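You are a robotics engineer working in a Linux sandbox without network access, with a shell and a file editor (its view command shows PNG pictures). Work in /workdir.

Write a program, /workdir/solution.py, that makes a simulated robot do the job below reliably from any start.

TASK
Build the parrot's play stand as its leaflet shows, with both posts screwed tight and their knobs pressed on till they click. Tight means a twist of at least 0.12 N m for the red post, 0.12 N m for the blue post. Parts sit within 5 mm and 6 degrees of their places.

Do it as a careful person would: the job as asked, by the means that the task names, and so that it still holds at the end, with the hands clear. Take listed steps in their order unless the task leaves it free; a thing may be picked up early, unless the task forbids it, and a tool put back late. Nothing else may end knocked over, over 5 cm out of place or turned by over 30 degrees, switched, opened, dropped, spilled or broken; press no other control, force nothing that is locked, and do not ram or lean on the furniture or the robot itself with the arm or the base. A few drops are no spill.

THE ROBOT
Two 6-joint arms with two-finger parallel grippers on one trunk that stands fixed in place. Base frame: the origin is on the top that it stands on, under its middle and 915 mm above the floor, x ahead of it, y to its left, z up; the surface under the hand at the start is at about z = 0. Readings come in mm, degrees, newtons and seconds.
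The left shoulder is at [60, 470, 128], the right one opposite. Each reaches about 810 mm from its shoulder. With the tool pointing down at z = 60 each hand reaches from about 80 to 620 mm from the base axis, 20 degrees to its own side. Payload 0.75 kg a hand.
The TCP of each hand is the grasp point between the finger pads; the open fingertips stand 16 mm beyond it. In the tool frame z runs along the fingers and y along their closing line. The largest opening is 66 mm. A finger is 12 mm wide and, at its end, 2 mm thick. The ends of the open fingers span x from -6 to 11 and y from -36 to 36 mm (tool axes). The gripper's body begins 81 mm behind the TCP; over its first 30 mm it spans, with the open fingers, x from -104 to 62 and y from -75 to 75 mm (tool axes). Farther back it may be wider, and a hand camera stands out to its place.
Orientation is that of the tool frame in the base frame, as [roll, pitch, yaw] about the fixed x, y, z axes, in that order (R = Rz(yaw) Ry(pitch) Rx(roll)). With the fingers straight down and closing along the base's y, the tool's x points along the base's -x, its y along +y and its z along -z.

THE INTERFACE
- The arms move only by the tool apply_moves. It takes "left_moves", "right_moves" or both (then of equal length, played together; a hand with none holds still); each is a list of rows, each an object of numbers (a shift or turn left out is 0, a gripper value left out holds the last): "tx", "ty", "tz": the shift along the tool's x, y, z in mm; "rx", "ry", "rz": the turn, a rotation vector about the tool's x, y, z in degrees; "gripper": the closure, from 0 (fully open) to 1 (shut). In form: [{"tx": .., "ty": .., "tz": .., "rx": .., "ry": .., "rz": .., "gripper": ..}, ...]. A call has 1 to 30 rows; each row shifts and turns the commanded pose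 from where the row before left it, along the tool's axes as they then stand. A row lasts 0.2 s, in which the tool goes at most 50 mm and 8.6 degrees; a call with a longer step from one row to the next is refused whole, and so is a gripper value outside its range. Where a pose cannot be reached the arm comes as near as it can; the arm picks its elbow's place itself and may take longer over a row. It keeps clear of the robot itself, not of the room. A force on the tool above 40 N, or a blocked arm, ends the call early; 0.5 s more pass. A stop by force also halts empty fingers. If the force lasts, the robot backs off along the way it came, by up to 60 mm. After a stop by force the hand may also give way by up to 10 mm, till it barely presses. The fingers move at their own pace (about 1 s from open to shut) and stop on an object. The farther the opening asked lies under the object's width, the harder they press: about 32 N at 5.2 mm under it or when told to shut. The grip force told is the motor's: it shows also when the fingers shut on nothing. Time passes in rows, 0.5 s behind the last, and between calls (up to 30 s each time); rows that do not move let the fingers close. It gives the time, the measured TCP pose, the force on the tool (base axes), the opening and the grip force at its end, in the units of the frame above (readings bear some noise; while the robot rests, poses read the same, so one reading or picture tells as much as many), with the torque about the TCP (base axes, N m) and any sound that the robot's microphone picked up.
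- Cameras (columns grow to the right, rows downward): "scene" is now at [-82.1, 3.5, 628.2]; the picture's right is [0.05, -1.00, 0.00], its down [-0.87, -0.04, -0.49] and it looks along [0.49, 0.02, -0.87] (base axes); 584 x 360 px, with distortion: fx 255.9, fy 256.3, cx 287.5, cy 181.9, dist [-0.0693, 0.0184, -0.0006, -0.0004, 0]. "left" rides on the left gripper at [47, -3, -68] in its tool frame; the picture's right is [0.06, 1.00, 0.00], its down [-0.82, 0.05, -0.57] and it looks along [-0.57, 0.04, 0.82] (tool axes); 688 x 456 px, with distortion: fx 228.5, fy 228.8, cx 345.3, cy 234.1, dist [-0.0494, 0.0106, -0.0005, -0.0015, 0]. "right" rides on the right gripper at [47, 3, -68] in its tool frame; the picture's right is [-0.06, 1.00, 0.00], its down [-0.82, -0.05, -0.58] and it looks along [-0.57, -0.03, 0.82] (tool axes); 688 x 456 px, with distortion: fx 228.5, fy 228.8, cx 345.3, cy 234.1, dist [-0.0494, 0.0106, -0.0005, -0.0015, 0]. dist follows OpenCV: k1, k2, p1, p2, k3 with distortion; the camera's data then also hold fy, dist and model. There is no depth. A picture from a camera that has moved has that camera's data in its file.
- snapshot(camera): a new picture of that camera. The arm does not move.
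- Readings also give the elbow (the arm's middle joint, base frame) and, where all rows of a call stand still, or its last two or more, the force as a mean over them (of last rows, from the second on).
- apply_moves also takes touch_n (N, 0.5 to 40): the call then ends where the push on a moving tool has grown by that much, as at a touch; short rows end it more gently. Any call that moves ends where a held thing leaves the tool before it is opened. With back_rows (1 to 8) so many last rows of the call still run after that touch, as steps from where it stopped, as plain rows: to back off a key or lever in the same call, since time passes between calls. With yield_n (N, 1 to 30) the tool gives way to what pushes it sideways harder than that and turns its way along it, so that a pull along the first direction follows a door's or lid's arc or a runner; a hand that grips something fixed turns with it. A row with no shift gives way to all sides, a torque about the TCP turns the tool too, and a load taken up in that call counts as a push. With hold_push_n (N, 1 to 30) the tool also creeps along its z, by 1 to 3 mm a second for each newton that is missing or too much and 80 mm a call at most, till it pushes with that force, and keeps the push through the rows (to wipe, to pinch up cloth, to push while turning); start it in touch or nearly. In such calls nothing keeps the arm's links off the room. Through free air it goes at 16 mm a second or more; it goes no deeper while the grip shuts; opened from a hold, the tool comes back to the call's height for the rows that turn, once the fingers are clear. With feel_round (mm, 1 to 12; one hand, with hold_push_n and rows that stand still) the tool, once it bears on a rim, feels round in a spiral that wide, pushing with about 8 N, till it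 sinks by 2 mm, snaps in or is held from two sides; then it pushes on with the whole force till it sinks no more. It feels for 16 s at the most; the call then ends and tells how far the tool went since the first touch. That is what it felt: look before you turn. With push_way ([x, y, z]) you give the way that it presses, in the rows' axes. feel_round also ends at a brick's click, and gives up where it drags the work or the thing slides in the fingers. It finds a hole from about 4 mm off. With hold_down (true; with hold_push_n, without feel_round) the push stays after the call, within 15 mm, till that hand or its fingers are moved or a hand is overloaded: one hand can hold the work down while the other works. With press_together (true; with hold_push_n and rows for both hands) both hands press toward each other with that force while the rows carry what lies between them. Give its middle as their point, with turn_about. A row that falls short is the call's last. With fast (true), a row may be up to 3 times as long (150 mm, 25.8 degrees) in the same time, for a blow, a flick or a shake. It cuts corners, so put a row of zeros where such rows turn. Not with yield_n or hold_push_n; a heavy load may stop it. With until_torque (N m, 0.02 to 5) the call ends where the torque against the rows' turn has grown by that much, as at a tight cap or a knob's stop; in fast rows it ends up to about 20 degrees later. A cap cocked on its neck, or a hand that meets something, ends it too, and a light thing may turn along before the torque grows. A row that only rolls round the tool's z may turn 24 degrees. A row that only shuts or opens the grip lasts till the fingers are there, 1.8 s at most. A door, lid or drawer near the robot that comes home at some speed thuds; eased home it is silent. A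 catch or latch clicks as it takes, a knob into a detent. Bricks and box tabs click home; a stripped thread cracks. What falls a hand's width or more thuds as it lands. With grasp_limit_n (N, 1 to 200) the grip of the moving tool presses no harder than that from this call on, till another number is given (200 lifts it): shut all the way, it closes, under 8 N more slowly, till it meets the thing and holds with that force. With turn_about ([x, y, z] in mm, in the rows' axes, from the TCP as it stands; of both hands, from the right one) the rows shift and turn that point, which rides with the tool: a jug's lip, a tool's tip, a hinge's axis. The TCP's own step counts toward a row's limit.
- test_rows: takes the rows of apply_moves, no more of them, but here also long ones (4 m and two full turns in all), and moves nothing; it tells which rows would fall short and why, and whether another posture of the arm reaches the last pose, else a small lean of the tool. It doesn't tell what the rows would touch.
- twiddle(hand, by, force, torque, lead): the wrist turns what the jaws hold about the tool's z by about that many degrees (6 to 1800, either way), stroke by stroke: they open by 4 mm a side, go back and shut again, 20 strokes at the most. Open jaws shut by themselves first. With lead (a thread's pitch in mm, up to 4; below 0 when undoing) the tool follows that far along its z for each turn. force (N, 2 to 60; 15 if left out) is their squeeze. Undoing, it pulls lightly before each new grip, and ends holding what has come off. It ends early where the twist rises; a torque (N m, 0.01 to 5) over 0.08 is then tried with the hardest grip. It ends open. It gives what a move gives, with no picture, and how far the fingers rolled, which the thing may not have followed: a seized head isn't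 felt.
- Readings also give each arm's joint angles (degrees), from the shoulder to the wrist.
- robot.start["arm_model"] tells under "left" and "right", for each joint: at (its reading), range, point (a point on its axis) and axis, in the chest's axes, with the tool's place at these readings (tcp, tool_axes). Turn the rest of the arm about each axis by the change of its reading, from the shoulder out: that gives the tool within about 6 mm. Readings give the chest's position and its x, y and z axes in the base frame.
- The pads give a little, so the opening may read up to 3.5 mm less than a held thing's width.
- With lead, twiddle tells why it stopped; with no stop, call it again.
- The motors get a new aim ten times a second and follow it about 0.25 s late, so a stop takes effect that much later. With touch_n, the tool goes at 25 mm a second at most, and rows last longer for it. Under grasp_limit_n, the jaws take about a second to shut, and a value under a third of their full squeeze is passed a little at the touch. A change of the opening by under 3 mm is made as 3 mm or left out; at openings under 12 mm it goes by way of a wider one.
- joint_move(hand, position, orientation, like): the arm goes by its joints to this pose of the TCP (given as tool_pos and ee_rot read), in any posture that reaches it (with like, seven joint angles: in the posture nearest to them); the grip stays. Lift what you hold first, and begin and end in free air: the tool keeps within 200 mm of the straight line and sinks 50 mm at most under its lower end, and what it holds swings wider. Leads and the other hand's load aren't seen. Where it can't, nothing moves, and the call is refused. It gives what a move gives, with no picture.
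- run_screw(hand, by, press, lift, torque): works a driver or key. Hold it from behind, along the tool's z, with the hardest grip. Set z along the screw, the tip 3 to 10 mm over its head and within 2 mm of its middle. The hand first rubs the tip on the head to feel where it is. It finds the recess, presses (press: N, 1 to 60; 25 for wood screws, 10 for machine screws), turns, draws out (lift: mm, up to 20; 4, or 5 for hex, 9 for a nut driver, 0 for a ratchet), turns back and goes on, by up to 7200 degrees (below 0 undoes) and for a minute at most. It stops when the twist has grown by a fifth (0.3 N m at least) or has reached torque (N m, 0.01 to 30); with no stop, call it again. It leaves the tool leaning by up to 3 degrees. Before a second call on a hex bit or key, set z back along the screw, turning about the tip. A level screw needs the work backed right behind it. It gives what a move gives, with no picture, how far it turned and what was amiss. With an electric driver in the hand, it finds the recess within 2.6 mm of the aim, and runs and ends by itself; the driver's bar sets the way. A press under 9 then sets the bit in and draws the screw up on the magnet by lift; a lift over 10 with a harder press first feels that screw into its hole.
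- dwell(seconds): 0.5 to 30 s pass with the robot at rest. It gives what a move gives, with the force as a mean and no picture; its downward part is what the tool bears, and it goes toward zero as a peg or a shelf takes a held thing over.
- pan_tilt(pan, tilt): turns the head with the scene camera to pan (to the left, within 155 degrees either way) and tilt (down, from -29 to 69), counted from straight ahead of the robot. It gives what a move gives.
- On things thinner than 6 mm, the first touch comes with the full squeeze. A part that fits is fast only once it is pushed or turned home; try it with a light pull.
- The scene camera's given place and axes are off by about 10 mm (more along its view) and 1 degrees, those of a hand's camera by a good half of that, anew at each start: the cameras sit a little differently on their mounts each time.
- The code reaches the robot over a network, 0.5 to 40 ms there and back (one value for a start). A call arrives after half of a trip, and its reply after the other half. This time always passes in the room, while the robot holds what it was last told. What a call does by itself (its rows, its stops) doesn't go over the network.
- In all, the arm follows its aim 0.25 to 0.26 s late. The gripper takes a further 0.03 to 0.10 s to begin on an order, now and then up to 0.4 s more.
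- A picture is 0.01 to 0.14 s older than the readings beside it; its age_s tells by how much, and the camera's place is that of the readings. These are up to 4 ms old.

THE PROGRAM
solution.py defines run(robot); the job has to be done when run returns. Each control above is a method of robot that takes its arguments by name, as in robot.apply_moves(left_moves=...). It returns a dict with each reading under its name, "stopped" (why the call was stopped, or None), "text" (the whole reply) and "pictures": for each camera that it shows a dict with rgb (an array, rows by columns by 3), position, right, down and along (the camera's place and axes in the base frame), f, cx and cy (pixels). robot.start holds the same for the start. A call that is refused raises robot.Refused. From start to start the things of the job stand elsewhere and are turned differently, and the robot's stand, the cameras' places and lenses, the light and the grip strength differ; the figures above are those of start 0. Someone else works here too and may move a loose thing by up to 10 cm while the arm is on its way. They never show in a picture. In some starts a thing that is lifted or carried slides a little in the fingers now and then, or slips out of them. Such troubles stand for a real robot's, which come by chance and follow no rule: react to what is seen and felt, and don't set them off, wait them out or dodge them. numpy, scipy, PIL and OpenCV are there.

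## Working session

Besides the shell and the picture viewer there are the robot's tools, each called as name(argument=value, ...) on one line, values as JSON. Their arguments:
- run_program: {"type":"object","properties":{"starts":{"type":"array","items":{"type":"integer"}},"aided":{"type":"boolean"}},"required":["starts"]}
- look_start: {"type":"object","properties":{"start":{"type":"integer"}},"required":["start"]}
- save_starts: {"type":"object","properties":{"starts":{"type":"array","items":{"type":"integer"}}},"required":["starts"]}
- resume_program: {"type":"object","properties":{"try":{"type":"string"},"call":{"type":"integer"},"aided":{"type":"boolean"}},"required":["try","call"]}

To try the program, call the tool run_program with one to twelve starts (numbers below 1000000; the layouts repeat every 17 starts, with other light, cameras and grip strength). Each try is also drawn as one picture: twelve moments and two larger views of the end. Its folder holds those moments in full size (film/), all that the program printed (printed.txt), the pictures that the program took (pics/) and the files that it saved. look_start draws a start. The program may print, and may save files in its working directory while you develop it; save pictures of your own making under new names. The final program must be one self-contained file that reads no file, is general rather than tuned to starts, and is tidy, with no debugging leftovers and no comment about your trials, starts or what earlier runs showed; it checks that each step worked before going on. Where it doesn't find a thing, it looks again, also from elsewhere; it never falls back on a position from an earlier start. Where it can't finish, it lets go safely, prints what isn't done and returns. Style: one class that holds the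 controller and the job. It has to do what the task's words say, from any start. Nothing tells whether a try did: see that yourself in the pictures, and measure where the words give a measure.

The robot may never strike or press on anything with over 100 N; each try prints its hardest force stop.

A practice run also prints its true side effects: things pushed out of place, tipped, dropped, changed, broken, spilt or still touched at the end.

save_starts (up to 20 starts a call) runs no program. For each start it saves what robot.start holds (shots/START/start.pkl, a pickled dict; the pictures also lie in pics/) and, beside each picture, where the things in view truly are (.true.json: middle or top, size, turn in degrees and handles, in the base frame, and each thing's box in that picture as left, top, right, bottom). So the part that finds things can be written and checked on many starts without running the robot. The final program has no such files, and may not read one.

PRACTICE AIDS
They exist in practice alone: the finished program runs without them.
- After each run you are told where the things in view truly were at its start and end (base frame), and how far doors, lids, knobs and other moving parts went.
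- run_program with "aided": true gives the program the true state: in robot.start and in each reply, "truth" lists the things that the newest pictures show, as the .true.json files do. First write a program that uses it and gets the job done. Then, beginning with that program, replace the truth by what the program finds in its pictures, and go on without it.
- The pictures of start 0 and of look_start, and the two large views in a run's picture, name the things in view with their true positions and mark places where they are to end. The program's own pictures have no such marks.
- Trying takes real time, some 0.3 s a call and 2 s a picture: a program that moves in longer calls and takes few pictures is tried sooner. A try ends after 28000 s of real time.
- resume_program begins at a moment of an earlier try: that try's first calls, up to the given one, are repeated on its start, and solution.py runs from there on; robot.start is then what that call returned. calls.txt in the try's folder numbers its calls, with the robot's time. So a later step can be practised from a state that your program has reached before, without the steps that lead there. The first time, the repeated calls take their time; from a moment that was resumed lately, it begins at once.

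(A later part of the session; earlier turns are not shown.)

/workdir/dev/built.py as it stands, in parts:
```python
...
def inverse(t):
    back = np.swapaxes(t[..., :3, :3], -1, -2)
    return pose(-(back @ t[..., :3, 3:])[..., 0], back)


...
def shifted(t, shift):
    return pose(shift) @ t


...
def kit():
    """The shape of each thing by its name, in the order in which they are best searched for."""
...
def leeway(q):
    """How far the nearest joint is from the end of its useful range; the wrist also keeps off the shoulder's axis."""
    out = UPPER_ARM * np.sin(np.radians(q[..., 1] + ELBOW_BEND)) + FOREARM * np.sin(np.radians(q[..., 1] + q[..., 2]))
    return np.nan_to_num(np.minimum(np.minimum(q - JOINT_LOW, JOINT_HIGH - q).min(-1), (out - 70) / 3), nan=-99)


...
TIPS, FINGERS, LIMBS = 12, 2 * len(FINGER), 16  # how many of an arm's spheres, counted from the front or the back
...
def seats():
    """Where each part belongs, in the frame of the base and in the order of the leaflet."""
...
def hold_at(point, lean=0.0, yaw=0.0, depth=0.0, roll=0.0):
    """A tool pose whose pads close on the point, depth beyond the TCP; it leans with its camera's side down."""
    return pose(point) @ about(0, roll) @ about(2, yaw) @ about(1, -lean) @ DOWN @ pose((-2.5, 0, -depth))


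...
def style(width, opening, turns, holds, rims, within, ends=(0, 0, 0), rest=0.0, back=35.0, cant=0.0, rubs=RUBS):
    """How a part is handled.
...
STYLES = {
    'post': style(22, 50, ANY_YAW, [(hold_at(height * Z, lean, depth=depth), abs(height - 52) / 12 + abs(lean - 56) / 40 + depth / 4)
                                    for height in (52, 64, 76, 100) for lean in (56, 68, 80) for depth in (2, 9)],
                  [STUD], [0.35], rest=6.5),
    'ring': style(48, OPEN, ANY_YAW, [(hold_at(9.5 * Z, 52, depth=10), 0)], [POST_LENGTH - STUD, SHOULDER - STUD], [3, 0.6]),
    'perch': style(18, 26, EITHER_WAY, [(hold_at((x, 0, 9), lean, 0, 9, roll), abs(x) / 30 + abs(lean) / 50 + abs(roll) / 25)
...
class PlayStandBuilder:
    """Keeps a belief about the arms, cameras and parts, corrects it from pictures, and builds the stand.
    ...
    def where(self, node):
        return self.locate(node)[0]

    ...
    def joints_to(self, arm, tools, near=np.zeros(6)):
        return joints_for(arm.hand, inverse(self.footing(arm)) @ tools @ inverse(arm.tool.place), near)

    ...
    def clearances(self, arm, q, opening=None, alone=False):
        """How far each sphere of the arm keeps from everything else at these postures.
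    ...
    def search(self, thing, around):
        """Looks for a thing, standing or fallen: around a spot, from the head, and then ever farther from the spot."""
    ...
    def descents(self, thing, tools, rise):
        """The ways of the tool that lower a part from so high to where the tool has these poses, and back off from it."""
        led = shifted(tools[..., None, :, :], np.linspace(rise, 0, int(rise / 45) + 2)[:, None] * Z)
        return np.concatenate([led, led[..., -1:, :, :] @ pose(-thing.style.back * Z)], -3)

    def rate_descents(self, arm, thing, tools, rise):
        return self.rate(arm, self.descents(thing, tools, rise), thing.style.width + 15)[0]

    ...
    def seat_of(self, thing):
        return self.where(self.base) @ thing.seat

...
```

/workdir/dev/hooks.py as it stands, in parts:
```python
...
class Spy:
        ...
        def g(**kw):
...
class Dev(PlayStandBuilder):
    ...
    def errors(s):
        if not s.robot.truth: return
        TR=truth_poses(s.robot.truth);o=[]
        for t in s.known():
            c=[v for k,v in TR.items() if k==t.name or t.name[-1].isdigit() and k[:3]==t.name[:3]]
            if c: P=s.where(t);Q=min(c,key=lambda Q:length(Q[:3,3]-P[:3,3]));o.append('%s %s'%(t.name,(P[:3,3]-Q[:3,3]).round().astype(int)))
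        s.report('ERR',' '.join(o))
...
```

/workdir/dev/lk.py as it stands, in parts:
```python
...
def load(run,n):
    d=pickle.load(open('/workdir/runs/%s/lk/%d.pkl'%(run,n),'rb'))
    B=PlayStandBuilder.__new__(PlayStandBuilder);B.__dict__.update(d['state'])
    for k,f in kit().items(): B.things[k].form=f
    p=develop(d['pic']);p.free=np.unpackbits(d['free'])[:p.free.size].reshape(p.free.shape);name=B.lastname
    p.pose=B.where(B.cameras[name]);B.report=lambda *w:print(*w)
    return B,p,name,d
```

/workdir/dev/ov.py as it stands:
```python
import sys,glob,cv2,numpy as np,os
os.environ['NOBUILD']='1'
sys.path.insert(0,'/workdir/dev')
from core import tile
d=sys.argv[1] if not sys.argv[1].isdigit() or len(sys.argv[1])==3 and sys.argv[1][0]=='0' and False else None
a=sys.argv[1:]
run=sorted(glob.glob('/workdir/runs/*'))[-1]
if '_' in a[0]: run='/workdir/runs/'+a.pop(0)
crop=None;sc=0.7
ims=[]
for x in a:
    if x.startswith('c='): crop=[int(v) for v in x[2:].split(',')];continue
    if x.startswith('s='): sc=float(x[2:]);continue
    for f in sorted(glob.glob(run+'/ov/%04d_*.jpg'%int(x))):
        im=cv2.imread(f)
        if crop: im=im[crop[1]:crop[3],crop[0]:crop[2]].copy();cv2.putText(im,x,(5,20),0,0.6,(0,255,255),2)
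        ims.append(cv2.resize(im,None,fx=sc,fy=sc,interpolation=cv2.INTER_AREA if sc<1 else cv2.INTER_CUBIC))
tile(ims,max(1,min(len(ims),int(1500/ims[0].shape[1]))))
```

```bash
cd /workdir && cat dev/drop_solution.py dev/dev_solution.py dev/hooks.py dev/lk.py dev/sum.py
```

```text
import sys; sys.path.insert(0,'/workdir/dev')
from hooks import *
class Drop(Dev):
    """Emulates a slip-out at the first lift of each part."""
    def lift(s,arm,height):
        super().lift(arm,height)
        done=s.__dict__.setdefault('dropped',set())
        if arm.held and height==30 and arm.held.name not in done:
            done.add(arm.held.name);s.report('DROP',arm.held.name)
            s.robot.apply_moves(**{arm.hand+'_moves':[{'gripper':max(0,1-(arm.held.style.width+5)/OPEN)}]})
            s.note(s.robot.apply_moves(**{arm.hand+'_moves':[{'gripper':1}]}))
def run(robot):
    B=Drop(robot);B.limit=1700;B.most_troubles=30
    B.guarded(B.run)
import sys; sys.path.insert(0,'/workdir/dev')
from hooks import *
def run(robot):
    B=Dev(robot);B.limit=1300;B.most_troubles=9
    B.guarded(B.run)
"""Dev wrapper: logs calls, saves overlays and checkpoints."""
from core import *
import built,traceback
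class Spy:
    def __init__(s,robot,B): s.r=robot;s.B=B;s.start=robot.start;s.Refused=robot.Refused;s.calls=0;s.seen={};s.last=robot.start;s.truth=robot.start.get('truth');s.robot0=s.truth or []
    def __getattr__(s,name):
        f=getattr(s.r,name)
        def g(**kw):
            if s.calls>=getattr(s.B,'limit',1e9): raise RuntimeError('call limit')
            s.calls+=1;r=f(**kw)
            if name=='snapshot': s.B.lastname=kw['camera'];s.B.lastdata=r['pictures'][kw['camera']]
            if r.get('truth'):
                s.truth=r['truth']
                held=[a.held.kind for a in s.B.arms.values() if a.held] if hasattr(s.B,'arms') else []
                for t in s.truth:
                    c=np.array(t['centre']);old=s.seen.setdefault(t['name'],[])
                    if not any(length(c-o)<4.5 for o in old):
                        if old and len(old)>=sum(u['name']==t['name'] for u in s.robot0) and not any(h in t['name'] for h in held): s.B.report('   TRUTH',t['name'],c,t['yaw'],t['tilt'])
                        old.append(c)
            if name not in('snapshot','test_rows'):
                s.last=r;extra=[l for l in r['text'].split('\n') if l and not l.startswith(('left_','right_','clock','chest','head','stops so far')) and 'joints allow' not in l]
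                if extra: s.B.report('   TEXT',name,' | '.join(extra))
            return r
        return g
class Dev(PlayStandBuilder):
    keep=True
    def __init__(s,robot,resume=None):
        s.out=open('out.txt','w');s.t0=time.time();s.n=0;s.moves=[];s.verbose=True
        os.makedirs('ov',exist_ok=True);os.makedirs('lk',exist_ok=True);os.makedirs('cp',exist_ok=True)
        if resume:
            d=pickle.load(open(resume,'rb'));s.__dict__.update(d['state']);s.robot=Spy(robot,s);s.robot.calls=d['calls'];s.reading=robot.start
            for n,f in kit().items():
                t=s.things[n];t.form=f;t.style=STYLES.get(t.kind);t.seat=seats().get(n)
                if t.style: t.ends=t.style.ends
            for a in s.arms.values(): a.__dict__.setdefault('calibrated',True)
        else: super().__init__(Spy(robot,s))
    def report(s,*w):
        if w[0]=='  slide': return
        print('%4d %5.0f'%(s.robot.calls,s.reading.get('clock',0)),*[round(x,2) if isinstance(x,float) else x for x in w],file=s.out,flush=True)
    def dump(s,path,picture):
        forms={t.name:t.form for t in s.things.values()}
        for t in s.things.values(): t.form=None
        st={k:v for k,v in s.__dict__.items() if k not in('out','robot','t0','reading','moves','lastdata','limit','most_troubles')}
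        pickle.dump(dict(state=st,pic=s.lastdata,free=np.packbits(picture.free),truth=s.robot.truth),open(path,'wb'))
        for t in s.things.values(): t.form=forms[t.name]
    def checkpoint(s,tag=''):
        st={k:v for k,v in s.__dict__.items() if k not in('out','robot','t0','reading','moves','lastdata','limit','most_troubles')}
        pickle.dump(dict(state=st,calls=s.robot.calls),open('cp/%d.pkl'%s.robot.calls,'wb'));s.report('CHECKPOINT',tag,'real %.0f'%(time.time()-s.t0))
        if tag=='trouble':
            s.most_troubles=getattr(s,'most_troubles',99)-1
            if s.most_troubles<=0: raise RuntimeError('trouble limit')
    def look(s,name,picture=None):
        cam=s.cameras[name];picture=picture or s.take_picture(name);p0=s.where(cam)
        if s.keep: s.dump('lk/%d.pkl'%s.robot.calls,picture)
        super().look(name,picture)
        if s.verbose: s.report('  look',name,gap(p0,s.where(cam)),' '.join('%s:%d/%d'%(t.name[0]+t.name.split()[-1][0],100*t.share,t.shown) for t in s.known() if t.shown>(5 if s.verbose==2 else 20) and (s.verbose==2 or t is s.base or t.parent or t.share<.4)))
        cv2.imwrite('ov/%04d_%s.jpg'%(s.robot.calls,name),overlay(s,picture,name,1.5,label='%d %s'%(s.robot.calls,name)),[cv2.IMWRITE_JPEG_QUALITY,90])
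        return picture
    def track(s,arm,postures,free=True,**o):
        q0=arm.q.copy();r=super().track(arm,postures,free,**o)
        s.moves.append((arm.hand,q0,[s.as_told(arm,q) for q in postures[-4:]],arm.q.copy(),free,r,len(postures),s.robot.calls))
        return r
    def errors(s):
        if not s.robot.truth: return
        TR=truth_poses(s.robot.truth);o=[]
        for t in s.known():
            c=[v for k,v in TR.items() if k==t.name or t.name[-1].isdigit() and k[:3]==t.name[:3]]
            if c: P=s.where(t);Q=min(c,key=lambda Q:length(Q[:3,3]-P[:3,3]));o.append('%s %s'%(t.name,(P[:3,3]-Q[:3,3]).round().astype(int)))
        s.report('ERR',' '.join(o))
    def guarded(s,f):
        try: f()
        except Exception: s.report(traceback.format_exc());print(traceback.format_exc()[-120:])
        pickle.dump(s.moves,open('moves.pkl','wb'));s.report('END real %.0f'%(time.time()-s.t0))
from core import *
import hooks
def load(run,n):
    d=pickle.load(open('/workdir/runs/%s/lk/%d.pkl'%(run,n),'rb'))
    B=PlayStandBuilder.__new__(PlayStandBuilder);B.__dict__.update(d['state'])
    for k,f in kit().items(): B.things[k].form=f
    p=develop(d['pic']);p.free=np.unpackbits(d['free'])[:p.free.size].reshape(p.free.shape);name=B.lastname
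    p.pose=B.where(B.cameras[name]);B.report=lambda *w:print(*w)
    return B,p,name,d
import sys,re,glob
for run in sys.argv[1:]:
  for d in sorted(glob.glob('/workdir/runs/'+run+'*')):
    L=open(d+'/out.txt').read().split('\n');print('==',d[14:],[l for l in L if 'END' in l][-1:])
    o=[];aims=rims=last=0
    for l in L:
        if ' aim ' in l: aims+=1
        if ' rim ' in l: rims+=1
        if 'DONE' in l:
            n=int(l.split()[0]);o.append('%s %d(a%d r%d)'%(''.join(w[0] if k==0 else w[:2] for k,w in enumerate(l.split('DONE ')[1].split(' real')[0].split())),n-last,aims,rims));last=n;aims=rims=0
    print(' '.join(o))
    k=0
    for l in L:
        if ('TROUBLE' in l or 'Error' in l or 'inspect' in l and False or 'TEXT' in l and 'torque grew' not in l and 'snap' not in l or 'TRUTH' in l and 'base' not in l and 'post' not in l) and k<int(__import__('os').environ.get('K',14)): print(l[:150]);k+=1
```

```bash
cd /workdir && grep -v ' look \| aim \| miss \|cand' runs/046_start36/out.txt | cut -c1-200 | tail -50; echo; grep -v ' look \| aim \| miss \|cand' runs/046_start38/out.txt | cut -c1-200 | tail -20; cat dev/core.py | head -60; nproc
```

```text
   7    11 mount left [-6.   0.   4.5] [-5.72  0.21  5.29 -0.09  0.35 -0.25] 0.87
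  12    21 mount right [-4.5 -1.5  3. ] [-3.51 -1.24  0.9   0.31  0.03  0.09] 0.99
  15    28 CHECKPOINT survey real 28
  16    28 scene bb:92/316 rp:91/67 bp:93/62 rk:100/19 bk:100/18 yr:94/22 gr:100/34 pp:70/106 s1:85/72 s2:79/68 r1:73/40 r2:89/40 r3:80/40 r4:56/39 c1:77/34 c2:59/35
  16    28 way red post 2.48 left [-0.26  0.   55.19]
  18    34 at hand 0.85 120.0
  23    39 gripped red post 19.6 33.2
  24    40 DROP red post
  26    42 TROUBLE the red post has slipped out of the fingers
  26    42 CHECKPOINT trouble real 44
  37    61 scene bb:92/316 rp:84/70 bp:92/62 rk:100/19 bk:90/18 yr:96/22 gr:81/21 pp:68/106 s1:84/72 s2:80/68 r1:83/40 r2:89/40 r3:80/40 r4:56/39 c1:82/34 c2:65/35
  37    61 way red post 2.64 left [-0.92  0.   55.07]
  39    67 at hand 0.91 148.79
  50    76 gripped red post 18.4 33.2
  52    78 in hand [ 0.62 -1.16 -1.2   0.4  -1.58 -1.35]
  54    84 slid [ 0.87  0.09 -2.38  0.09  3.09  0.38] 0.7 84.0
  54    84 CHECKPOINT hover real 97
  72    97 rim [ 0.04 -0.38  0.04 -0.38 -0.12 -0.02 -4.78] -4.78
  75    99 rim [ 0.18 -0.48  0.18 -0.48 -0.06  0.18 -2.92] -2.92
  79   102 left at [ 0.21 -0.46  6.91  0.14  0.16 -0.11] 0.89 146.96
  79   102 screw left 2.77 [-34.64 -20.   167.  ]
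  93   126 twist 0.1 299.5 0.11 False 5.53
 104   136    TRUTH red post [339.  19. 118.] 51.0 0
 104   141 twist 0.1 299.5 0.1 False 3.44
 115   156 twist 0.1 299.5 0.11 False 1.71
 128   168    TEXT apply_moves stopped in row 20 (left hand): the torque grew by the amount asked; the commanded pose is now the measured one
 128   174 twist 0.1 187.3 -0.25 True -0.1
 137   180    TEXT apply_moves stopped in row 3 (left hand): the torque grew by the amount asked; the commanded pose is now the measured one
 137   182 twist 0.17 6.8 -0.28 True -1.03
 139   183 height [-0.01  0.06 -1.05 -0.2   0.    0.  ]
 141   185 CHECKPOINT DONE red post real 239
 142   185 scene bb:93/308 rp:94/35 bp:91/59 rk:100/19 bk:100/18 yr:93/22 gr:100/34 pp:73/106 s1:83/72 s2:79/68 r1:83/40 r2:93/40 r3:83/40 r4:58/39 c1:85/34 c2:73/35
 142   185 way blue post 2.32 left [-0.26  0.   55.19]
 146   195 at hand 0.73 124.0
 149   199 gripped blue post 19.6 32.9
 150   201 DROP blue post
 153   203 in hand [13.02  0.09  3.87 -0.28 -9.29 -0.28]
 154   205 TROUBLE the blue post cannot be put there as it is held
 154   205 CHECKPOINT trouble real 264
 158   213 TROUBLE the blue post cannot be put there as it is held
 158   213 CHECKPOINT trouble real 274
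 163   219 TROUBLE there is no room to put the blue post down
 163   219 CHECKPOINT trouble real 282
 166   224 TROUBLE the blue post cannot be put there as it is held
 166   224 CHECKPOINT trouble real 288
 171   230 TROUBLE there is no room to put the blue post down
 171   230 CHECKPOINT trouble real 296
 174   234 TROUBLE the blue post cannot be put there as it is held
 174   234 CHECKPOINT trouble real 301
 177   238 END real 306

  23    42 gripped red post 19.7 25.9
  24    43 DROP red post
  26    45 TROUBLE the red post has slipped out of the fingers
  26    45 CHECKPOINT trouble real 49
  38    66 scene bb:96/340 rp:60/57 bp:90/60 rk:100/17 bk:100/17 yr:88/26 gr:100/32 pp:73/103 s1:91/78 s2:92/74 r1:66/43 r2:57/43 r3:67/43 r4:62/43 c1:82/31 c2:83/31
  40    69 TROUBLE no hand can take the red post to its place
  40    69 CHECKPOINT trouble real 79
  46    88 scene bb:95/340 rp:83/56 bp:90/60 rk:100/17 bk:100/17 yr:89/26 gr:100/32 pp:73/103 s1:92/78 s2:92/74 r1:67/43 r2:62/43 r3:69/43 r4:62/43 c1:77/31 c2:82/31
  48    92 TROUBLE no hand can take the red post to its place
  48    92 CHECKPOINT trouble real 106
  54   110 scene bb:96/340 rp:88/56 bp:90/60 rk:100/17 bk:100/17 yr:91/26 gr:100/32 pp:75/103 s1:91/78 s2:92/74 r1:69/43 r2:60/43 r3:70/43 r4:63/43 c1:77/31 c2:85/31
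  56   114 TROUBLE no hand can take the red post to its place
  56   114 CHECKPOINT trouble real 133
  62   132 scene bb:95/340 rp:90/56 bp:91/60 rk:100/17 bk:100/17 yr:91/26 gr:100/32 pp:75/103 s1:92/77 s2:91/74 r1:70/43 r2:63/43 r3:72/43 r4:62/43 c1:80/31 c2:85/31
  64   136 TROUBLE no hand can take the red post to its place
  64   136 CHECKPOINT trouble real 161
  70   154 scene bb:95/340 rp:91/56 bp:90/60 rk:100/17 bk:100/17 yr:94/26 gr:100/32 pp:75/103 s1:90/77 s2:92/73 r1:69/43 r2:62/43 r3:70/43 r4:63/43 c1:77/31 c2:86/31
  72   157 TROUBLE no hand can take the red post to its place
  72   157 CHECKPOINT trouble real 187
  72   157 END real 187
import sys,os,pickle,json,time
sys.path.insert(0,'/workdir/dev')
if not os.environ.get('NOBUILD'):
    from build import build; build()
from built import *
np.set_printoptions(precision=2,suppress=True,linewidth=170)
def overlay(B,pic,name,scale=1.5,crop=None,label=None):
    im=cv2.resize(np.clip(pic.rgb,0,255).astype(np.uint8)[:,:,::-1],None,fx=scale,fy=scale,interpolation=cv2.INTER_CUBIC)
    sp=np.vstack([B.arm_spheres(a) for h,a in B.arms.items() if h!=name])
    if B.known():
        m=visible_marks(pic,[(t.form,B.where(t)) for t in B.known()],sp)
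        if len(m.points):
            g=np.maximum(0.4*length(m.slopes),1);off,f=find_edges(pic,m,2*g)
            for p,ok in zip(m.pixels,f&(np.abs(off)<1.1*g)):
                cv2.circle(im,tuple(np.rint(((p+.5)*scale-.5)*16).astype(int)),15,(0,255,0) if ok else (255,0,255),-1,cv2.LINE_AA,4)
    if crop: im=im[int(crop[1]*scale):int(crop[3]*scale),int(crop[0]*scale):int(crop[2]*scale)].copy()
    if label: cv2.putText(im,label,(5,20),0,0.6,(0,255,255),2)
    return im
def tile(ims,cols,out='/workdir/dev/c.png'):
    h=max(i.shape[0] for i in ims);w=max(i.shape[1] for i in ims)
    ims=[cv2.copyMakeBorder(i,0,h-i.shape[0],0,w-i.shape[1],0) for i in ims]
    while len(ims)%cols: ims.append(ims[0]*0)
    cv2.imwrite(out,np.vstack([np.hstack(ims[i:i+cols]) for i in range(0,len(ims),cols)]))
def truth_poses(truth):
    out={};n={}
    for t in truth:
        k=t['name'].replace('play stand ','').replace(' chew','').replace('ladder ','').replace('treat ','');x,y,z=t['centre']
        if k in('side','rung','cup'): n[k]=n.get(k,0)+1;k+=' %d'%n[k]
        out[k]=flat(x,y,12.3 if 'rung' in k else t['foot_top_z'][0],t['yaw']+(90 if 'rung' in k else 0))
    return out
2
```

```bash
cd /workdir && cat > dev/cpl.py <<'E'
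from core import *
import hooks
def cp(run,n):
    d=pickle.load(open('/workdir/runs/%s/cp/%d.pkl'%(run,n),'rb'))
    B=PlayStandBuilder.__new__(PlayStandBuilder);B.__dict__.update(d['state'])
    for k,f in kit().items():
        t=B.things[k];t.form=f;t.style=STYLES.get(t.kind);t.seat=seats().get(k)
        if t.style: t.ends=t.style.ends
    B.report=lambda *w:print(*w)
    return B
def why(B,arm,tools,opening):
    q=B.joints_to(arm,tools);spare=leeway(q-arm.errors[:6]).min(-1)
    for k in range(len(tools)):
        if np.isnan(q[k]).any(): print(k,'nan');continue
        c=B.clearances(arm,q[k],opening,alone=True).min(-2)
        print(k,q[k,0].round(),q[k,-1].round(),'spare %.0f'%spare[k],'step %.0f'%np.abs(np.diff(q[k],axis=0)).max(),[round(float(g.min()),1) for g in np.split(c,[TIPS,FINGERS],-1)])
E
cd dev && python3 -c "
from cpl import *
B=cp('046_start36',154);arm=B.arms['left'];t=arm.held
print(t.place, inverse(t.place))
tools=B.seat_of(t)@t.style.turns@inverse(t.place)
why(B,arm,B.descents(t,tools,t.style.rise),37)
"; cd ..; python3 dev/ov.py 046_start36 s=0.7 153 163 >/dev/null; ls runs/046_start36/ov | tail -12
```

```text
[[-0.69  0.01 -0.73 58.63]
 [ 0.01  1.    0.    0.09]
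 [ 0.73 -0.   -0.69 34.94]
 [ 0.    0.    0.    1.  ]] [[-0.69  0.01  0.73 14.76]
 [ 0.01  1.   -0.   -0.24]
 [-0.73  0.   -0.69 66.64]
 [ 0.    0.    0.    1.  ]]
0 nan
1 nan
2 nan
3 nan
4 nan
5 nan
6 nan
7 nan
8 nan
9 nan
10 nan
11 nan
12 nan
13 nan
14 nan
15 nan
16 nan
17 nan
18 nan
19 nan
20 nan
21 nan
22 nan
23 nan
0142_scene.jpg
0146_left.jpg
0148_left.jpg
0153_left.jpg
0158_right.jpg
0161_right.jpg
0163_scene.jpg
0166_right.jpg
0169_right.jpg
0171_scene.jpg
0174_right.jpg
0177_scene.jpg
```

View /workdir/start0/pics/000_scene.png

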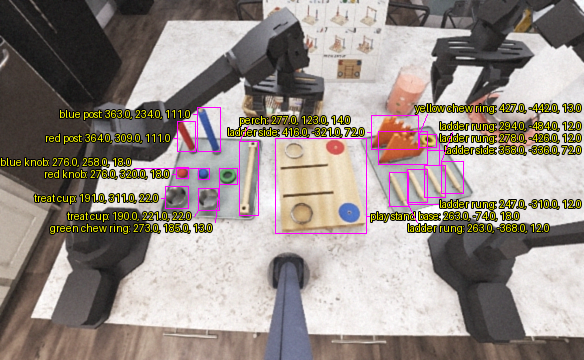

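```bash
cd /workdir && python3 dev/ov.py 046_start36 s=0.75 142 146 153 163 >/dev/null; cd dev; python3 -c "
from cpl import *
B=cp('046_start36',154);arm=B.arms['left'];t=arm.held
print(B.seat_of(t)[:3,3],B.where(B.base)[:3,3])
"
```

```text
[ 333.82 -200.44   11.99] [262.99 -91.66   0.01]
```

View /workdir/dev/c.png

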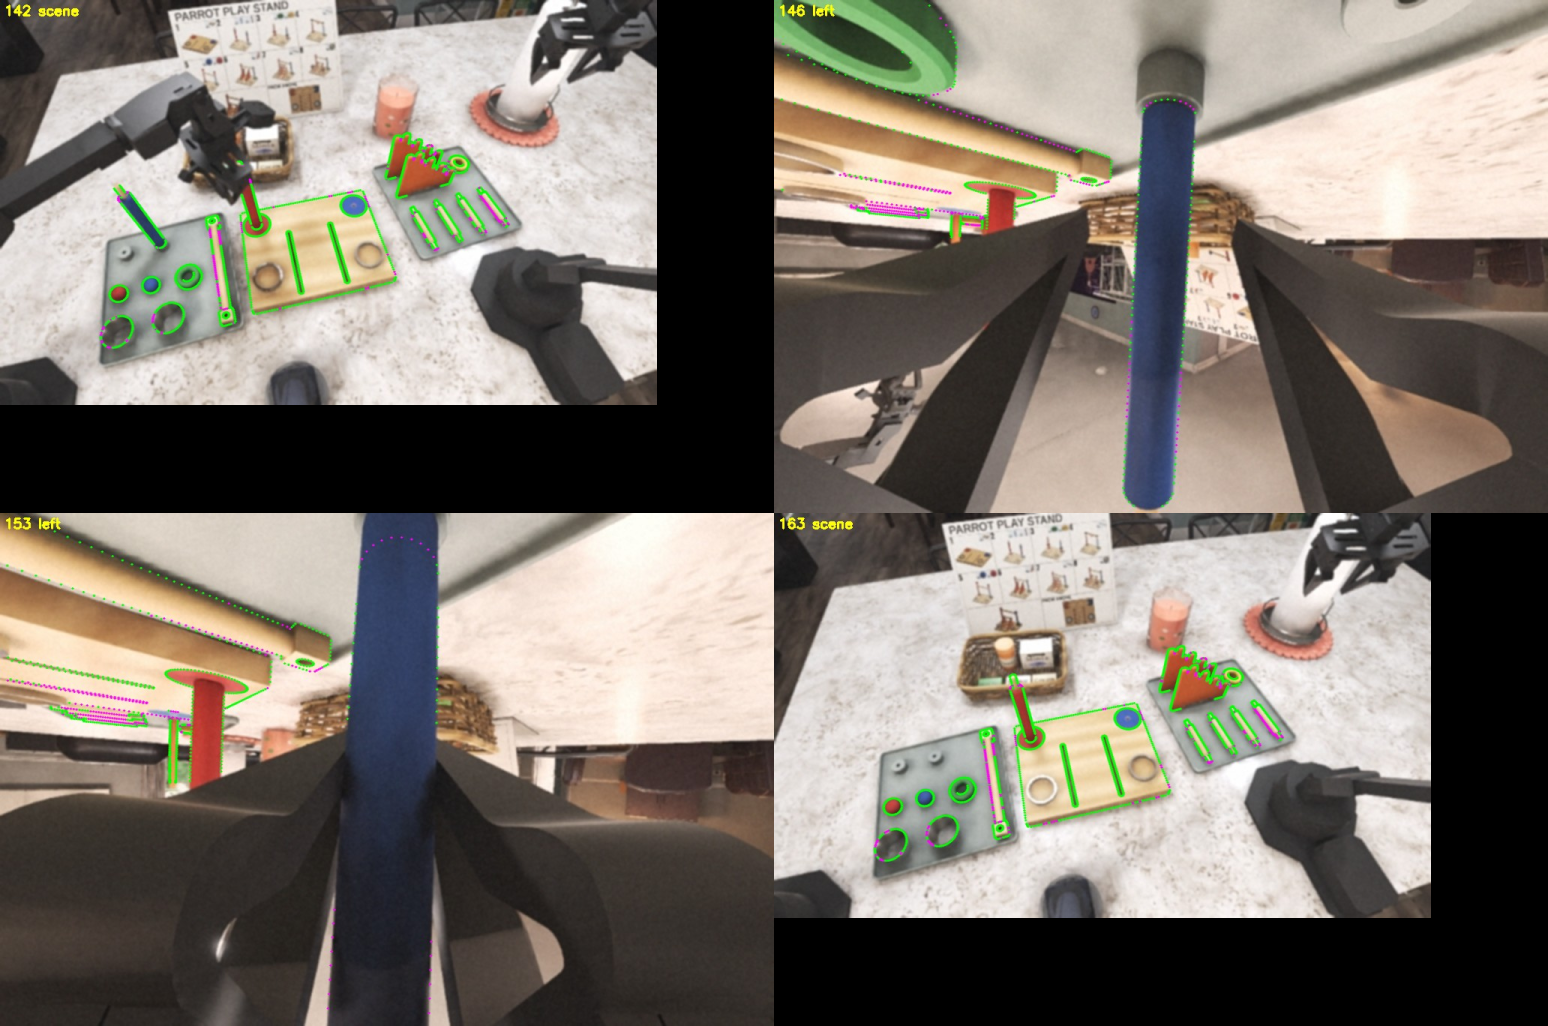

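```bash
cd /workdir/dev && cat > feas.py <<'E'
from cpl import *
import sys
B=cp('046_start36',154);arm=B.arms['left'];t=arm.held
base0=B.base.place.copy()
for dx,dy in((0,0),(22,-5)):
  B.base.place=shifted(base0,np.array([dx,dy,0]))
  print('seat',B.seat_of(t)[:3,3]);print('lean   ',*['%5d'%l for l in range(40,85,4)])
  for h in (45,52,60,70,82,95,110):
    row=[]
    for lean in range(40,85,4):
        hold=hold_at(h*Z,lean,depth=2)
        c=B.rate_descents(arm,t,B.seat_of(t)@t.style.turns@hold,t.style.rise);row.append(c.min())
    print('h %3d  '%h,*['%5.1f'%c for c in row])
E
python3 feas.py; grep -h "in hand\|slid \[" ../runs/04[2-5]*/out.txt | awk '{ $1="";$2=""; print}' | python3 -c "
import sys,re,numpy as np
for l in sys.stdin:
    v=[float(x) for x in re.search(r'\[(.*?)\]',l).group(1).split()]
    if np.abs(v[:3]).max()>6 or np.abs(v[3:]).max()>6: print(l.strip())
" | head -40; grep -B3 -A12 "gripped blue post" ../runs/045_start41/out.txt | cut -c1-160 | head -30; head -20 ../runs/045_start41/out.txt | cut -c1-160
```

```text
seat [ 333.82 -200.44   11.99]
lean       40    44    48    52    56    60    64    68    72    76    80    84
h  45     inf   4.2   2.6   1.6   1.2   1.5   2.9   inf   inf   inf   inf   inf
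h  52     inf   4.6   2.7   1.6   1.1   1.1   2.2   inf   3.5   inf   inf   inf
h  60     inf   inf   2.7   1.6   1.1   1.0   1.8   2.0   2.6   2.8   inf   inf
h  70     inf   inf   2.9   1.7   1.1   1.0   1.7   1.6   4.3   1.7   1.9   2.5
h  82     inf   inf   3.1   1.8   1.1   1.0   1.6   1.5   4.2   1.4   1.0   1.0
h  95     inf   inf   3.9   1.9   1.2   1.0   1.1   1.5   4.2   1.4   1.0   0.6
h 110     inf   inf   inf   2.2   1.4   1.0   1.1   1.5   4.2   1.8   1.1   0.7
seat [ 355.82 -205.44   11.99]
lean       40    44    48    52    56    60    64    68    72    76    80    84
h  45     inf   inf   4.6   3.0   2.3   2.2   3.8   4.7   inf   inf   inf   inf
h  52     inf   inf   inf   3.0   2.2   1.9   3.1   3.6   inf   inf   inf   inf
h  60     inf   inf   inf   3.1   2.1   1.8   2.7   2.8   inf   3.2   inf   inf
h  70     inf   inf   inf   3.2   2.1   1.7   2.6   2.5   inf   2.0   2.2   2.9
h  82     inf   inf   inf   3.4   2.1   1.6   2.6   2.4   inf   2.3   1.2   1.2
h  95     inf   inf   inf   4.2   2.3   1.6   1.4   2.3   inf   inf   1.2   0.7
h 110     inf   inf   inf   inf   2.5   1.6   1.5   2.2   2.1   5.2   1.4   0.8
slid [ 4.97 -0.7 6.25 0.63 4.04 -0.07] 0.81 93.62
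slid [ 3.2 -0.08 9.71 0.29 3.54 -0.31] 0.63 68.23
 106   160   miss [ 0.78  0.12  0.76  0.03 -0.35  0.04 -0.38] 0.79
 108   162   look left [-0.09  0.42 -0.48  0.12  0.07 -0.02] 
 108   162   miss [ 0.18 -0.03  0.17 -0.07 -0.13  0.14 -1.44] 0.18
 109   164 gripped blue post 19.6 25.0
 111   165   look left [ 0.    0.02 -0.08  0.02  0.   -0.03] bp:85/62
 111   165 in hand [-0.53 -0.07 -2.34  0.   -0.32  0.02]
 114   174   look left [-0.43  0.97 -0.45  0.09  0.17 -0.05] bb:77/70 bp:88/63
 114   174 slid [ 0.15 -0.06 -0.83  0.03  0.64 -0.05] 0.89 63.0
 114   174 CHECKPOINT hover real 210
 116   178   look left [-0.32  0.07  0.02  0.03  0.02 -0.04] bb:76/71 bp:90/62
 117   178   look right [-0.65 -0.72 -1.17  0.05 -0.06  0.03] bb:83/306 bp:89/100
 117   178   aim [-2.07  2.94 -2.07  2.94  0.98  0.34 11.52] 3.6
 119   180   look left [ 0.79  0.09 -0.17 -0.05 -0.06  0.07] bb:73/71 bp:85/62
 120   180   look right [-0.13 -0.15 -0.21 -0.02  0.    0.02] bb:84/278 bp:80/118
 120   180   aim [-0.14  0.24 -0.14  0.24  1.45 -1.21  3.47] 0.28
 122   181   look left [-0.02  0.06  0.29 -0.06  0.03 -0.01] bb:74/70 bp:91/62
   5     8   cand base scene 0.98 [280. -84.   0.] 0.94 261
   5     8   cand red post scene 0.84 [342. 308.   8.] 0.87 56
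   5     8   cand blue post scene 0.84 [328. 234.   8.] 0.9 54
   5     8   cand red knob scene 1.0 [262. 338.   5.] 0.94 15
   5     8   cand blue knob scene 1.0 [250. 276.   5.] 1.0 15
   5     8   cand yellow ring scene 1.0 [ 398. -476.    5.] 0.88 24
   5     8   cand green ring scene 1.0 [234. 204.   5.] 1.0 28
   7    12 mount left [-4.5  0.  10.5] [-4.01  0.49  9.71 -0.47  0.14  0.37] 0.94
   7    12   cand base left 0.92 [ 282. -116.    0.] 0.95 350
   7    12   look left [ 0.27  0.27 -0.14 -0.04  0.05 -0.09] bb:95/350
   7    12   cand perch left 1.0 [224. 136.   5.] 0.94 199
   9    16   look left [-0.71 -1.53  0.6   0.07 -0.02  0.33] bb:94/168
   9    16   cand cup 1 left 0.97 [170. 338.   5.] 0.92 66
   9    16   cand cup 2 left 0.85 [154. 250.   5.] 0.79 59
   9    16   cand cup 2 left 0.57 [340. 268.   5.] 0.49 40
  12    23 mount right [ 3.   1.5 -1.5] [ 2.72  1.61 -1.26 -0.4   0.03  0.63] 0.99
  12    23   cand base right 0.91 [270. -94.   0.] 0.92 356
  12    23   look right [-0.83  0.8   0.05 -0.11 -0.25 -0.02] bb:92/355
  12    23   cand side 1 right 0.68 [ 362. -362.    5.] 0.95 155
  12    23   cand side 1 right 0.63 [ 422. -362.    5.] 0.9 161
```

```bash
cd /workdir && sed -i "s/if arm.held and height==30 and arm.held.name not in done:/if arm.held and height==30 and arm.held.name not in done and arm.held.kind!='post':/" dev/drop_solution.py && cp dev/drop_solution.py solution.py
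```

```text
(no output)
```

run_program(starts=[36,38], aided=true)

```text
start 36: the program ran to its end; ended at 1324 s after 935 calls; force stops 0; side effects: none; picture: runs/047_start36/film.png
truly, at the start (base frame, mm): play stand base middle [267.0, -90.0, 18.0], turned -90.0 degrees; ladder side middle [358.0, -378.0, 72.0], turned 4.0 degrees; ladder side middle [418.0, -373.0, 72.0], turned 4.0 degrees; ladder rung middle [254.0, -332.0, 12.0], turned -86.0 degrees; ladder rung middle [259.0, -391.0, 12.0], turned -86.0 degrees; ladder rung middle [264.0, -451.0, 12.0], turned -86.0 degrees; ladder rung middle [268.0, -511.0, 12.0], turned -86.0 degrees; treat cup middle [168.0, 288.0, 22.0], turned -86.0 degrees; treat cup middle [174.0, 199.0, 22.0], turned -86.0 degrees; yellow chew ring middle [408.0, -494.0, 13.0], turned -86.0 degrees; green chew ring middle [259.0, 169.0, 13.0], turned -86.0 degrees; perch middle [268.0, 107.0, 14.0], turned 4.0 degrees; red post middle [341.0, 299.0, 111.0], turned -86.0 degrees; red knob middle [253.0, 304.0, 18.0], turned -86.0 degrees; blue post middle [346.0, 224.0, 111.0], turned -86.0 degrees; blue knob middle [256.0, 242.0, 18.0], turned -86.0 degrees
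truly, at the end (base frame, mm): play stand base middle [263.0, -90.0, 18.0], turned -90.0 degrees; ladder side middle [233.0, -45.0, 77.0], turned -90.0 degrees; ladder side middle [233.0, -135.0, 77.0], turned -90.0 degrees; ladder rung middle [181.0, -89.0, 52.0], turned 0.0 degrees; ladder rung middle [216.0, -90.0, 80.0], turned 0.0 degrees; ladder rung middle [251.0, -90.0, 108.0], turned 0.0 degrees; ladder rung middle [285.0, -90.0, 136.0], turned 0.0 degrees; treat cup middle [208.0, -193.0, 43.0], turned -126.0 degrees; treat cup middle [209.0, 13.0, 43.0], turned -91.0 degrees; yellow chew ring middle [336.0, 18.0, 34.0], turned -70.0 degrees; green chew ring middle [334.0, -199.0, 34.0], turned 139.0 degrees; perch middle [335.0, -90.0, 195.0], turned 90.0 degrees; red post middle [336.0, 17.0, 115.0], turned 55.0 degrees; red knob middle [336.0, 17.0, 218.0], turned -110.0 degrees; blue post middle [335.0, -199.0, 115.0], turned -101.0 degrees; blue knob middle [335.0, -199.0, 218.0], turned -130.0 degrees
Trouble with the yellow ring: the yellow ring has slipped out of the fingers
Trouble with the green ring: the green ring has slipped out of the fingers
Trouble with the perch: the perch has slipped out of the fingers
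Trouble with the red knob: the red knob has slipped out of the fingers
Trouble with the blue knob: the blue knob has slipped out of the fingers
Trouble with the side 1: the side 1 has slid back to where it was
Trouble with the side 2: the side 2 has slid back to where it was
Trouble with the rung 1: the rung 1 has slipped out of the fingers
Trouble with the rung 2: the rung 2 has slipped out of the fingers
Trouble with the rung 3: the rung 3 has slipped out of the fingers
Trouble with the rung 4: the rung 4 has slipped out of the fingers
Trouble with the cup 1: the cup 1 has slipped out of the fingers
Trouble with the cup 2: the cup 2 has slipped out of the fingers
The play stand is built.

start 38: the program ran to its end; ended at 1187 s after 1045 calls; force stops 0; side effects: gym blue knob is still touched; picture: runs/047_start38/film.png
truly, at the start (base frame, mm): play stand base middle [238.0, -112.0, 18.0], turned -3.0 degrees; ladder side middle [349.0, -360.0, 72.0], turned 6.0 degrees; ladder side middle [408.0, -354.0, 72.0], turned 6.0 degrees; ladder rung middle [244.0, -316.0, 12.0], turned -84.0 degrees; ladder rung middle [250.0, -375.0, 12.0], turned -84.0 degrees; ladder rung middle [256.0, -435.0, 12.0], turned -84.0 degrees; ladder rung middle [261.0, -495.0, 12.0], turned -84.0 degrees; treat cup middle [183.0, 290.0, 22.0], turned -89.0 degrees; treat cup middle [185.0, 200.0, 22.0], turned -89.0 degrees; yellow chew ring middle [400.0, -475.0, 13.0], turned -84.0 degrees; green chew ring middle [269.0, 167.0, 13.0], turned -89.0 degrees; perch middle [275.0, 105.0, 14.0], turned 1.0 degrees; red post middle [356.0, 294.0, 111.0], turned -89.0 degrees; red knob middle [268.0, 302.0, 18.0], turned -89.0 degrees; blue post middle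 [358.0, 219.0, 111.0], turned -89.0 degrees; blue knob middle [269.0, 240.0, 18.0], turned -89.0 degrees
truly, at the end (base frame, mm): play stand base middle [236.0, -120.0, 18.0], turned -4.0 degrees; ladder side middle [349.0, -360.0, 72.0], turned 6.0 degrees; ladder side middle [408.0, -354.0, 72.0], turned 6.0 degrees; ladder rung middle [244.0, -316.0, 12.0], turned -84.0 degrees; ladder rung middle [250.0, -375.0, 12.0], turned -84.0 degrees; ladder rung middle [256.0, -435.0, 12.0], turned -84.0 degrees; ladder rung middle [261.0, -495.0, 12.0], turned -84.0 degrees; treat cup middle [183.0, 284.0, 22.0], turned -89.0 degrees; treat cup middle [185.0, 194.0, 22.0], turned -88.0 degrees; yellow chew ring middle [133.0, -41.0, 34.0], turned -39.0 degrees; green chew ring middle [348.0, -56.0, 34.0], turned 153.0 degrees; perch middle [241.0, -49.0, 195.0], turned -4.0 degrees; red post middle [133.0, -41.0, 115.0], turned -121.0 degrees; red knob middle [133.0, -41.0, 218.0], turned -125.0 degrees; blue post middle [348.0, -55.0, 115.0], turned -94.0 degrees; blue knob middle [290.0, 494.0, 325.0], turned 29.0 degrees
Trouble with the yellow ring: the yellow ring has slipped out of the fingers
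Trouble with the green ring: the green ring has slipped out of the fingers
Trouble with the perch: the perch has slipped out of the fingers
Trouble with the red knob: the red knob has slipped out of the fingers
Trouble with the blue knob: the blue knob has slipped out of the fingers
Trouble with the blue knob: the blue knob does not go in
Trouble with the blue knob: there is no room to put the blue knob down
Trouble with the blue knob: the blue knob does not go in
Trouble with the blue knob: there is no room to put the blue knob down
Trouble with the blue knob: the blue knob does not go in
Giving up: the blue knob could not be put in its place
there is no room to put the blue knob down
Not done: blue knob, side 1, side 2, rung 1, rung 2, rung 3, rung 4, cup 1, cup 2
```

```bash
cd /workdir && K=4 python3 dev/sum.py 047 | cut -c1-260; awk '/DONE red knob/{f=1} f' runs/047_start38/out.txt | grep -v ' look \| miss ' | cut -c1-170 | head -70
```

```text
== 047_start36 [' 935  1324 END real 1859']
rpo 93(a3 r2) bpo 71(a2 r2) yri 68(a4 r3) gri 74(a6 r3) p 64(a3 r3) rkn 64(a2 r2) bkn 74(a3 r2) s1 73(a5 r8) s2 69(a4 r5) r1 45(a2 r3) r2 38(a2 r2) r3 43(a3 r2) r4 44(a3 r3) c1 41(a2 r2) c2 67(a2 r2)
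 177   271 TROUBLE the yellow ring has slipped out of the fingers
 245   376 TROUBLE the green ring has slipped out of the fingers
 321   471 TROUBLE the perch has slipped out of the fingers
 382   551 TROUBLE the red knob has slipped out of the fingers
== 047_start38 ['1045  1187 END real 2227']
rpo 91(a2 r2) bpo 78(a2 r3) yri 67(a5 r3) gri 65(a4 r4) p 65(a4 r3) rkn 68(a3 r3)
 180   271 TROUBLE the yellow ring has slipped out of the fingers
 246   358 TROUBLE the green ring has slipped out of the fingers
 263   387    TRUTH green chew ring [273. 169.  14.] -83.0 0
 315   447 TROUBLE the perch has slipped out of the fingers
 434   593 CHECKPOINT DONE red knob real 836
 435   593 scene bb:78/261 rp:87/18 bp:0/0 rk:41/8 bk:100/17 yr:75/31 gr:0/0 pp:76/10 s1:94/8 s2:0/0 r1:74/43 r2:71/43 r3:72/43 r4:51/30 c1:79/31 c2:74/31
 435   593 way blue knob 1.23 left [-3.11  0.   21.31]
 439   604 at hand 0.98 41.0
 442   608 gripped blue knob 29.7 26.0
 443   609 DROP blue knob
 445   611 TROUBLE the blue knob has slipped out of the fingers
 445   611 CHECKPOINT trouble real 854
 455   632   cand blue knob left 1.0 [263.34 316.65   2.5 ] 0.8 31
 458   634 scene bb:83/315 rp:83/18 bp:27/21 rk:100/25 bk:89/17 yr:86/31 gr:37/16 pp:80/98 s1:92/77 s2:91/73 r1:72/43 r2:67/43 r3:73/43 r4:63/43 c1:86/31 c2:84/31
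 458   634 way blue knob 1.25 left [-3.11  0.   21.31]
 460   640 at hand 0.56 41.0
 460   640   cand blue knob left 0.67 [263.29 314.96   2.5 ] 0.05 42
 460   640   cand blue knob left 0.67 [227.29 304.96   2.5 ] 0.08 39
 463   642    TRUTH treat cup [183. 284.  22.] -89.0 0
 463   642    TRUTH treat cup [185. 194.  22.] -88.0 0
 463   642    TRUTH blue knob [250. 316.  23.] -164.0 75
 463   644 gripped blue knob 27.8 25.6
 465   645 in hand [-2.62 -0.03 -6.1  -1.09  0.85 -0.3 ]
 467   651 slid [-0.78 -0.29  0.62 -0.02 -0.17  0.01] 0.67 15.0
 467   651 CHECKPOINT hover real 899
 470   655   aim [ 2.21 -8.81  2.21 -8.81 -0.69 -0.56 13.65] 9.08
 473   657   aim [-0.45 -1.   -0.45 -1.   -0.23 -0.12  5.62] 1.09
 476   658 rim [-0.41 -0.08 -0.41 -0.08  0.08 -0.13  4.44] 4.44
 479   662 rim [ 1.22 -2.11  1.22 -2.11  0.04 -0.53  4.55] 4.55
 482   667 rim [ 1.41 -2.77  1.41 -2.77  0.28 -0.28  4.63] 4.63
 485   671 rim [ 1.18 -2.9   1.18 -2.9   0.61 -0.15  4.21] 4.21
 488   672   aim [ 2.93 -6.12  2.93 -6.12  0.97  0.08  9.01] 6.78
 491   674   aim [-0.06 -1.02 -0.06 -1.02  0.43  0.16  4.95] 1.03
 494   676 rim [-0.16 -0.74 -0.16 -0.74  0.5  -0.02  4.81] 4.81
 497   680 rim [ 0.34 -1.4   0.34 -1.4   0.43 -0.08  4.97] 4.97
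 500   684 rim [ 0.5  -1.44  0.5  -1.44  0.68 -0.22  4.69] 4.69
 503   689 rim [ 0.21 -1.91  0.21 -1.91  0.64 -0.11  4.92] 4.92
 506   690   aim [ 0.3  -2.51  0.3  -2.51  0.89 -0.09  9.85] 2.52
 509   692   aim [-0.31 -1.32 -0.31 -1.32  1.58  0.19  5.89] 1.36
 512   693 rim [-0.73  0.06 -0.73  0.06  1.85  0.11  5.05] 5.05
 515   698 rim [ 0.96 -1.59  0.96 -1.59  1.84 -0.19  4.35] 4.35
 518   702 rim [ 1.13 -1.68  1.13 -1.68  1.92 -0.07  4.45] 4.45
 521   706 rim [ 1.07 -1.94  1.07 -1.94  2.11  0.    4.57] 4.57
 524   708   aim [ 2.05 -2.61  2.05 -2.61  2.63 -0.02  7.44] 3.32
 527   709   aim [-1.89 -0.07 -1.89 -0.07 -0.17 -0.11  5.94] 1.89
 530   711   aim [-0.54  0.34 -0.54  0.34 -0.06 -0.51  6.22] 0.64
 533   712 rim [ 0.29  0.26  0.29  0.26  0.23 -0.71  3.86] 3.86
 536   717 rim [ 0.8  -0.92  0.8  -0.92  0.26 -0.68  4.3 ] 4.3
 539   721 rim [ 1.2  -1.65  1.2  -1.65  0.16 -0.63  3.94] 3.94
 542   725 rim [ 1.29 -1.77  1.29 -1.77  0.32 -0.3   3.8 ] 3.8
 545   727   aim [ 3.44 -1.34  3.44 -1.34  0.62 -0.2   5.68] 3.69
 548   728   aim [ 0.86 -0.49  0.86 -0.49  0.95  0.54  4.94] 0.99
 551   730 rim [ 0.43 -0.08  0.43 -0.08  0.99  0.62  4.86] 4.86
 554   734 rim [ 0.92 -0.85  0.92 -0.85  1.05  1.01  5.08] 5.08
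 557   739 rim [ 1.12 -0.95  1.12 -0.95  0.96  1.21  4.92] 4.92
 560   743 rim [ 1.12 -0.98  1.12 -0.98  1.07  1.25  4.8 ] 4.8
 563   744   aim [ 0.57 -2.38  0.57 -2.38  1.48  1.22  9.28] 2.44
 566   746   aim [-0.21 -1.27 -0.21 -1.27  0.03  0.25  5.07] 1.29
 569   748 rim [-0.42 -0.66 -0.42 -0.66  0.04  0.01  4.78] 4.78
 572   752 rim [ 0.47 -1.75  0.47 -1.75  0.31 -0.48  4.  ] 4.0
 575   756 rim [ 0.54 -1.81  0.54 -1.81  0.59 -0.47  4.17] 4.17
 578   760 rim [ 0.58 -1.93  0.58 -1.93  0.76 -0.44  4.09] 4.09
 581   762   aim [ 2.29 -4.3   2.29 -4.3   1.06 -0.61  6.73] 4.87
 584   763   aim [ 0.67 -1.25  0.67 -1.25  2.   -0.15  4.17] 1.42
 587   765   aim [-2.63 -1.06 -2.63 -1.06 -0.01  0.    4.97] 2.83
 590   767   aim [ 1.05 -0.21  1.05 -0.21  0.32 -1.07  5.04] 1.07
 593   768 rim [ 0.41  0.73  0.41  0.73  0.41 -0.75  3.61] 3.61
 596   772 rim [ 0.87 -0.14  0.87 -0.14  0.17 -0.16  3.63] 3.63
 599   777 rim [ 1.31 -1.09  1.31 -1.09  0.08 -0.23  3.76] 3.76
 602   781 rim [ 1.33 -1.21  1.33 -1.21  0.24 -0.05  3.6 ] 3.6
 605   783 TROUBLE the blue knob does not go in
 605   783 CHECKPOINT trouble real 1208
 611   795 TROUBLE there is no room to put the blue knob down
 611   795 CHECKPOINT trouble real 1223
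```

```bash
cd /workdir && ls runs/047_start38/ov | awk -F_ '$1>435 && $1<475' | tr '\n' ' '; python3 dev/ov.py 047_start38 s=0.75 439 457 460 462 467 470 >/dev/null; cat dev/ov.py
```

```text
0439_left.jpg 0441_left.jpg 0451_right.jpg 0455_left.jpg 0457_left.jpg 0458_scene.jpg 0460_left.jpg 0462_left.jpg 0465_left.jpg 0467_left.jpg 0469_left.jpg 0470_right.jpg 0472_left.jpg 0473_right.jpg import sys,glob,cv2,numpy as np,os
os.environ['NOBUILD']='1'
sys.path.insert(0,'/workdir/dev')
from core import tile
d=sys.argv[1] if not sys.argv[1].isdigit() or len(sys.argv[1])==3 and sys.argv[1][0]=='0' and False else None
a=sys.argv[1:]
run=sorted(glob.glob('/workdir/runs/*'))[-1]
if '_' in a[0]: run='/workdir/runs/'+a.pop(0)
crop=None;sc=0.7
ims=[]
for x in a:
    if x.startswith('c='): crop=[int(v) for v in x[2:].split(',')];continue
    if x.startswith('s='): sc=float(x[2:]);continue
    for f in sorted(glob.glob(run+'/ov/%04d_*.jpg'%int(x))):
        im=cv2.imread(f)
        if crop: im=im[crop[1]:crop[3],crop[0]:crop[2]].copy();cv2.putText(im,x,(5,20),0,0.6,(0,255,255),2)
        ims.append(cv2.resize(im,None,fx=sc,fy=sc,interpolation=cv2.INTER_AREA if sc<1 else cv2.INTER_CUBIC))
tile(ims,max(1,min(len(ims),int(1500/ims[0].shape[1]))))
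```

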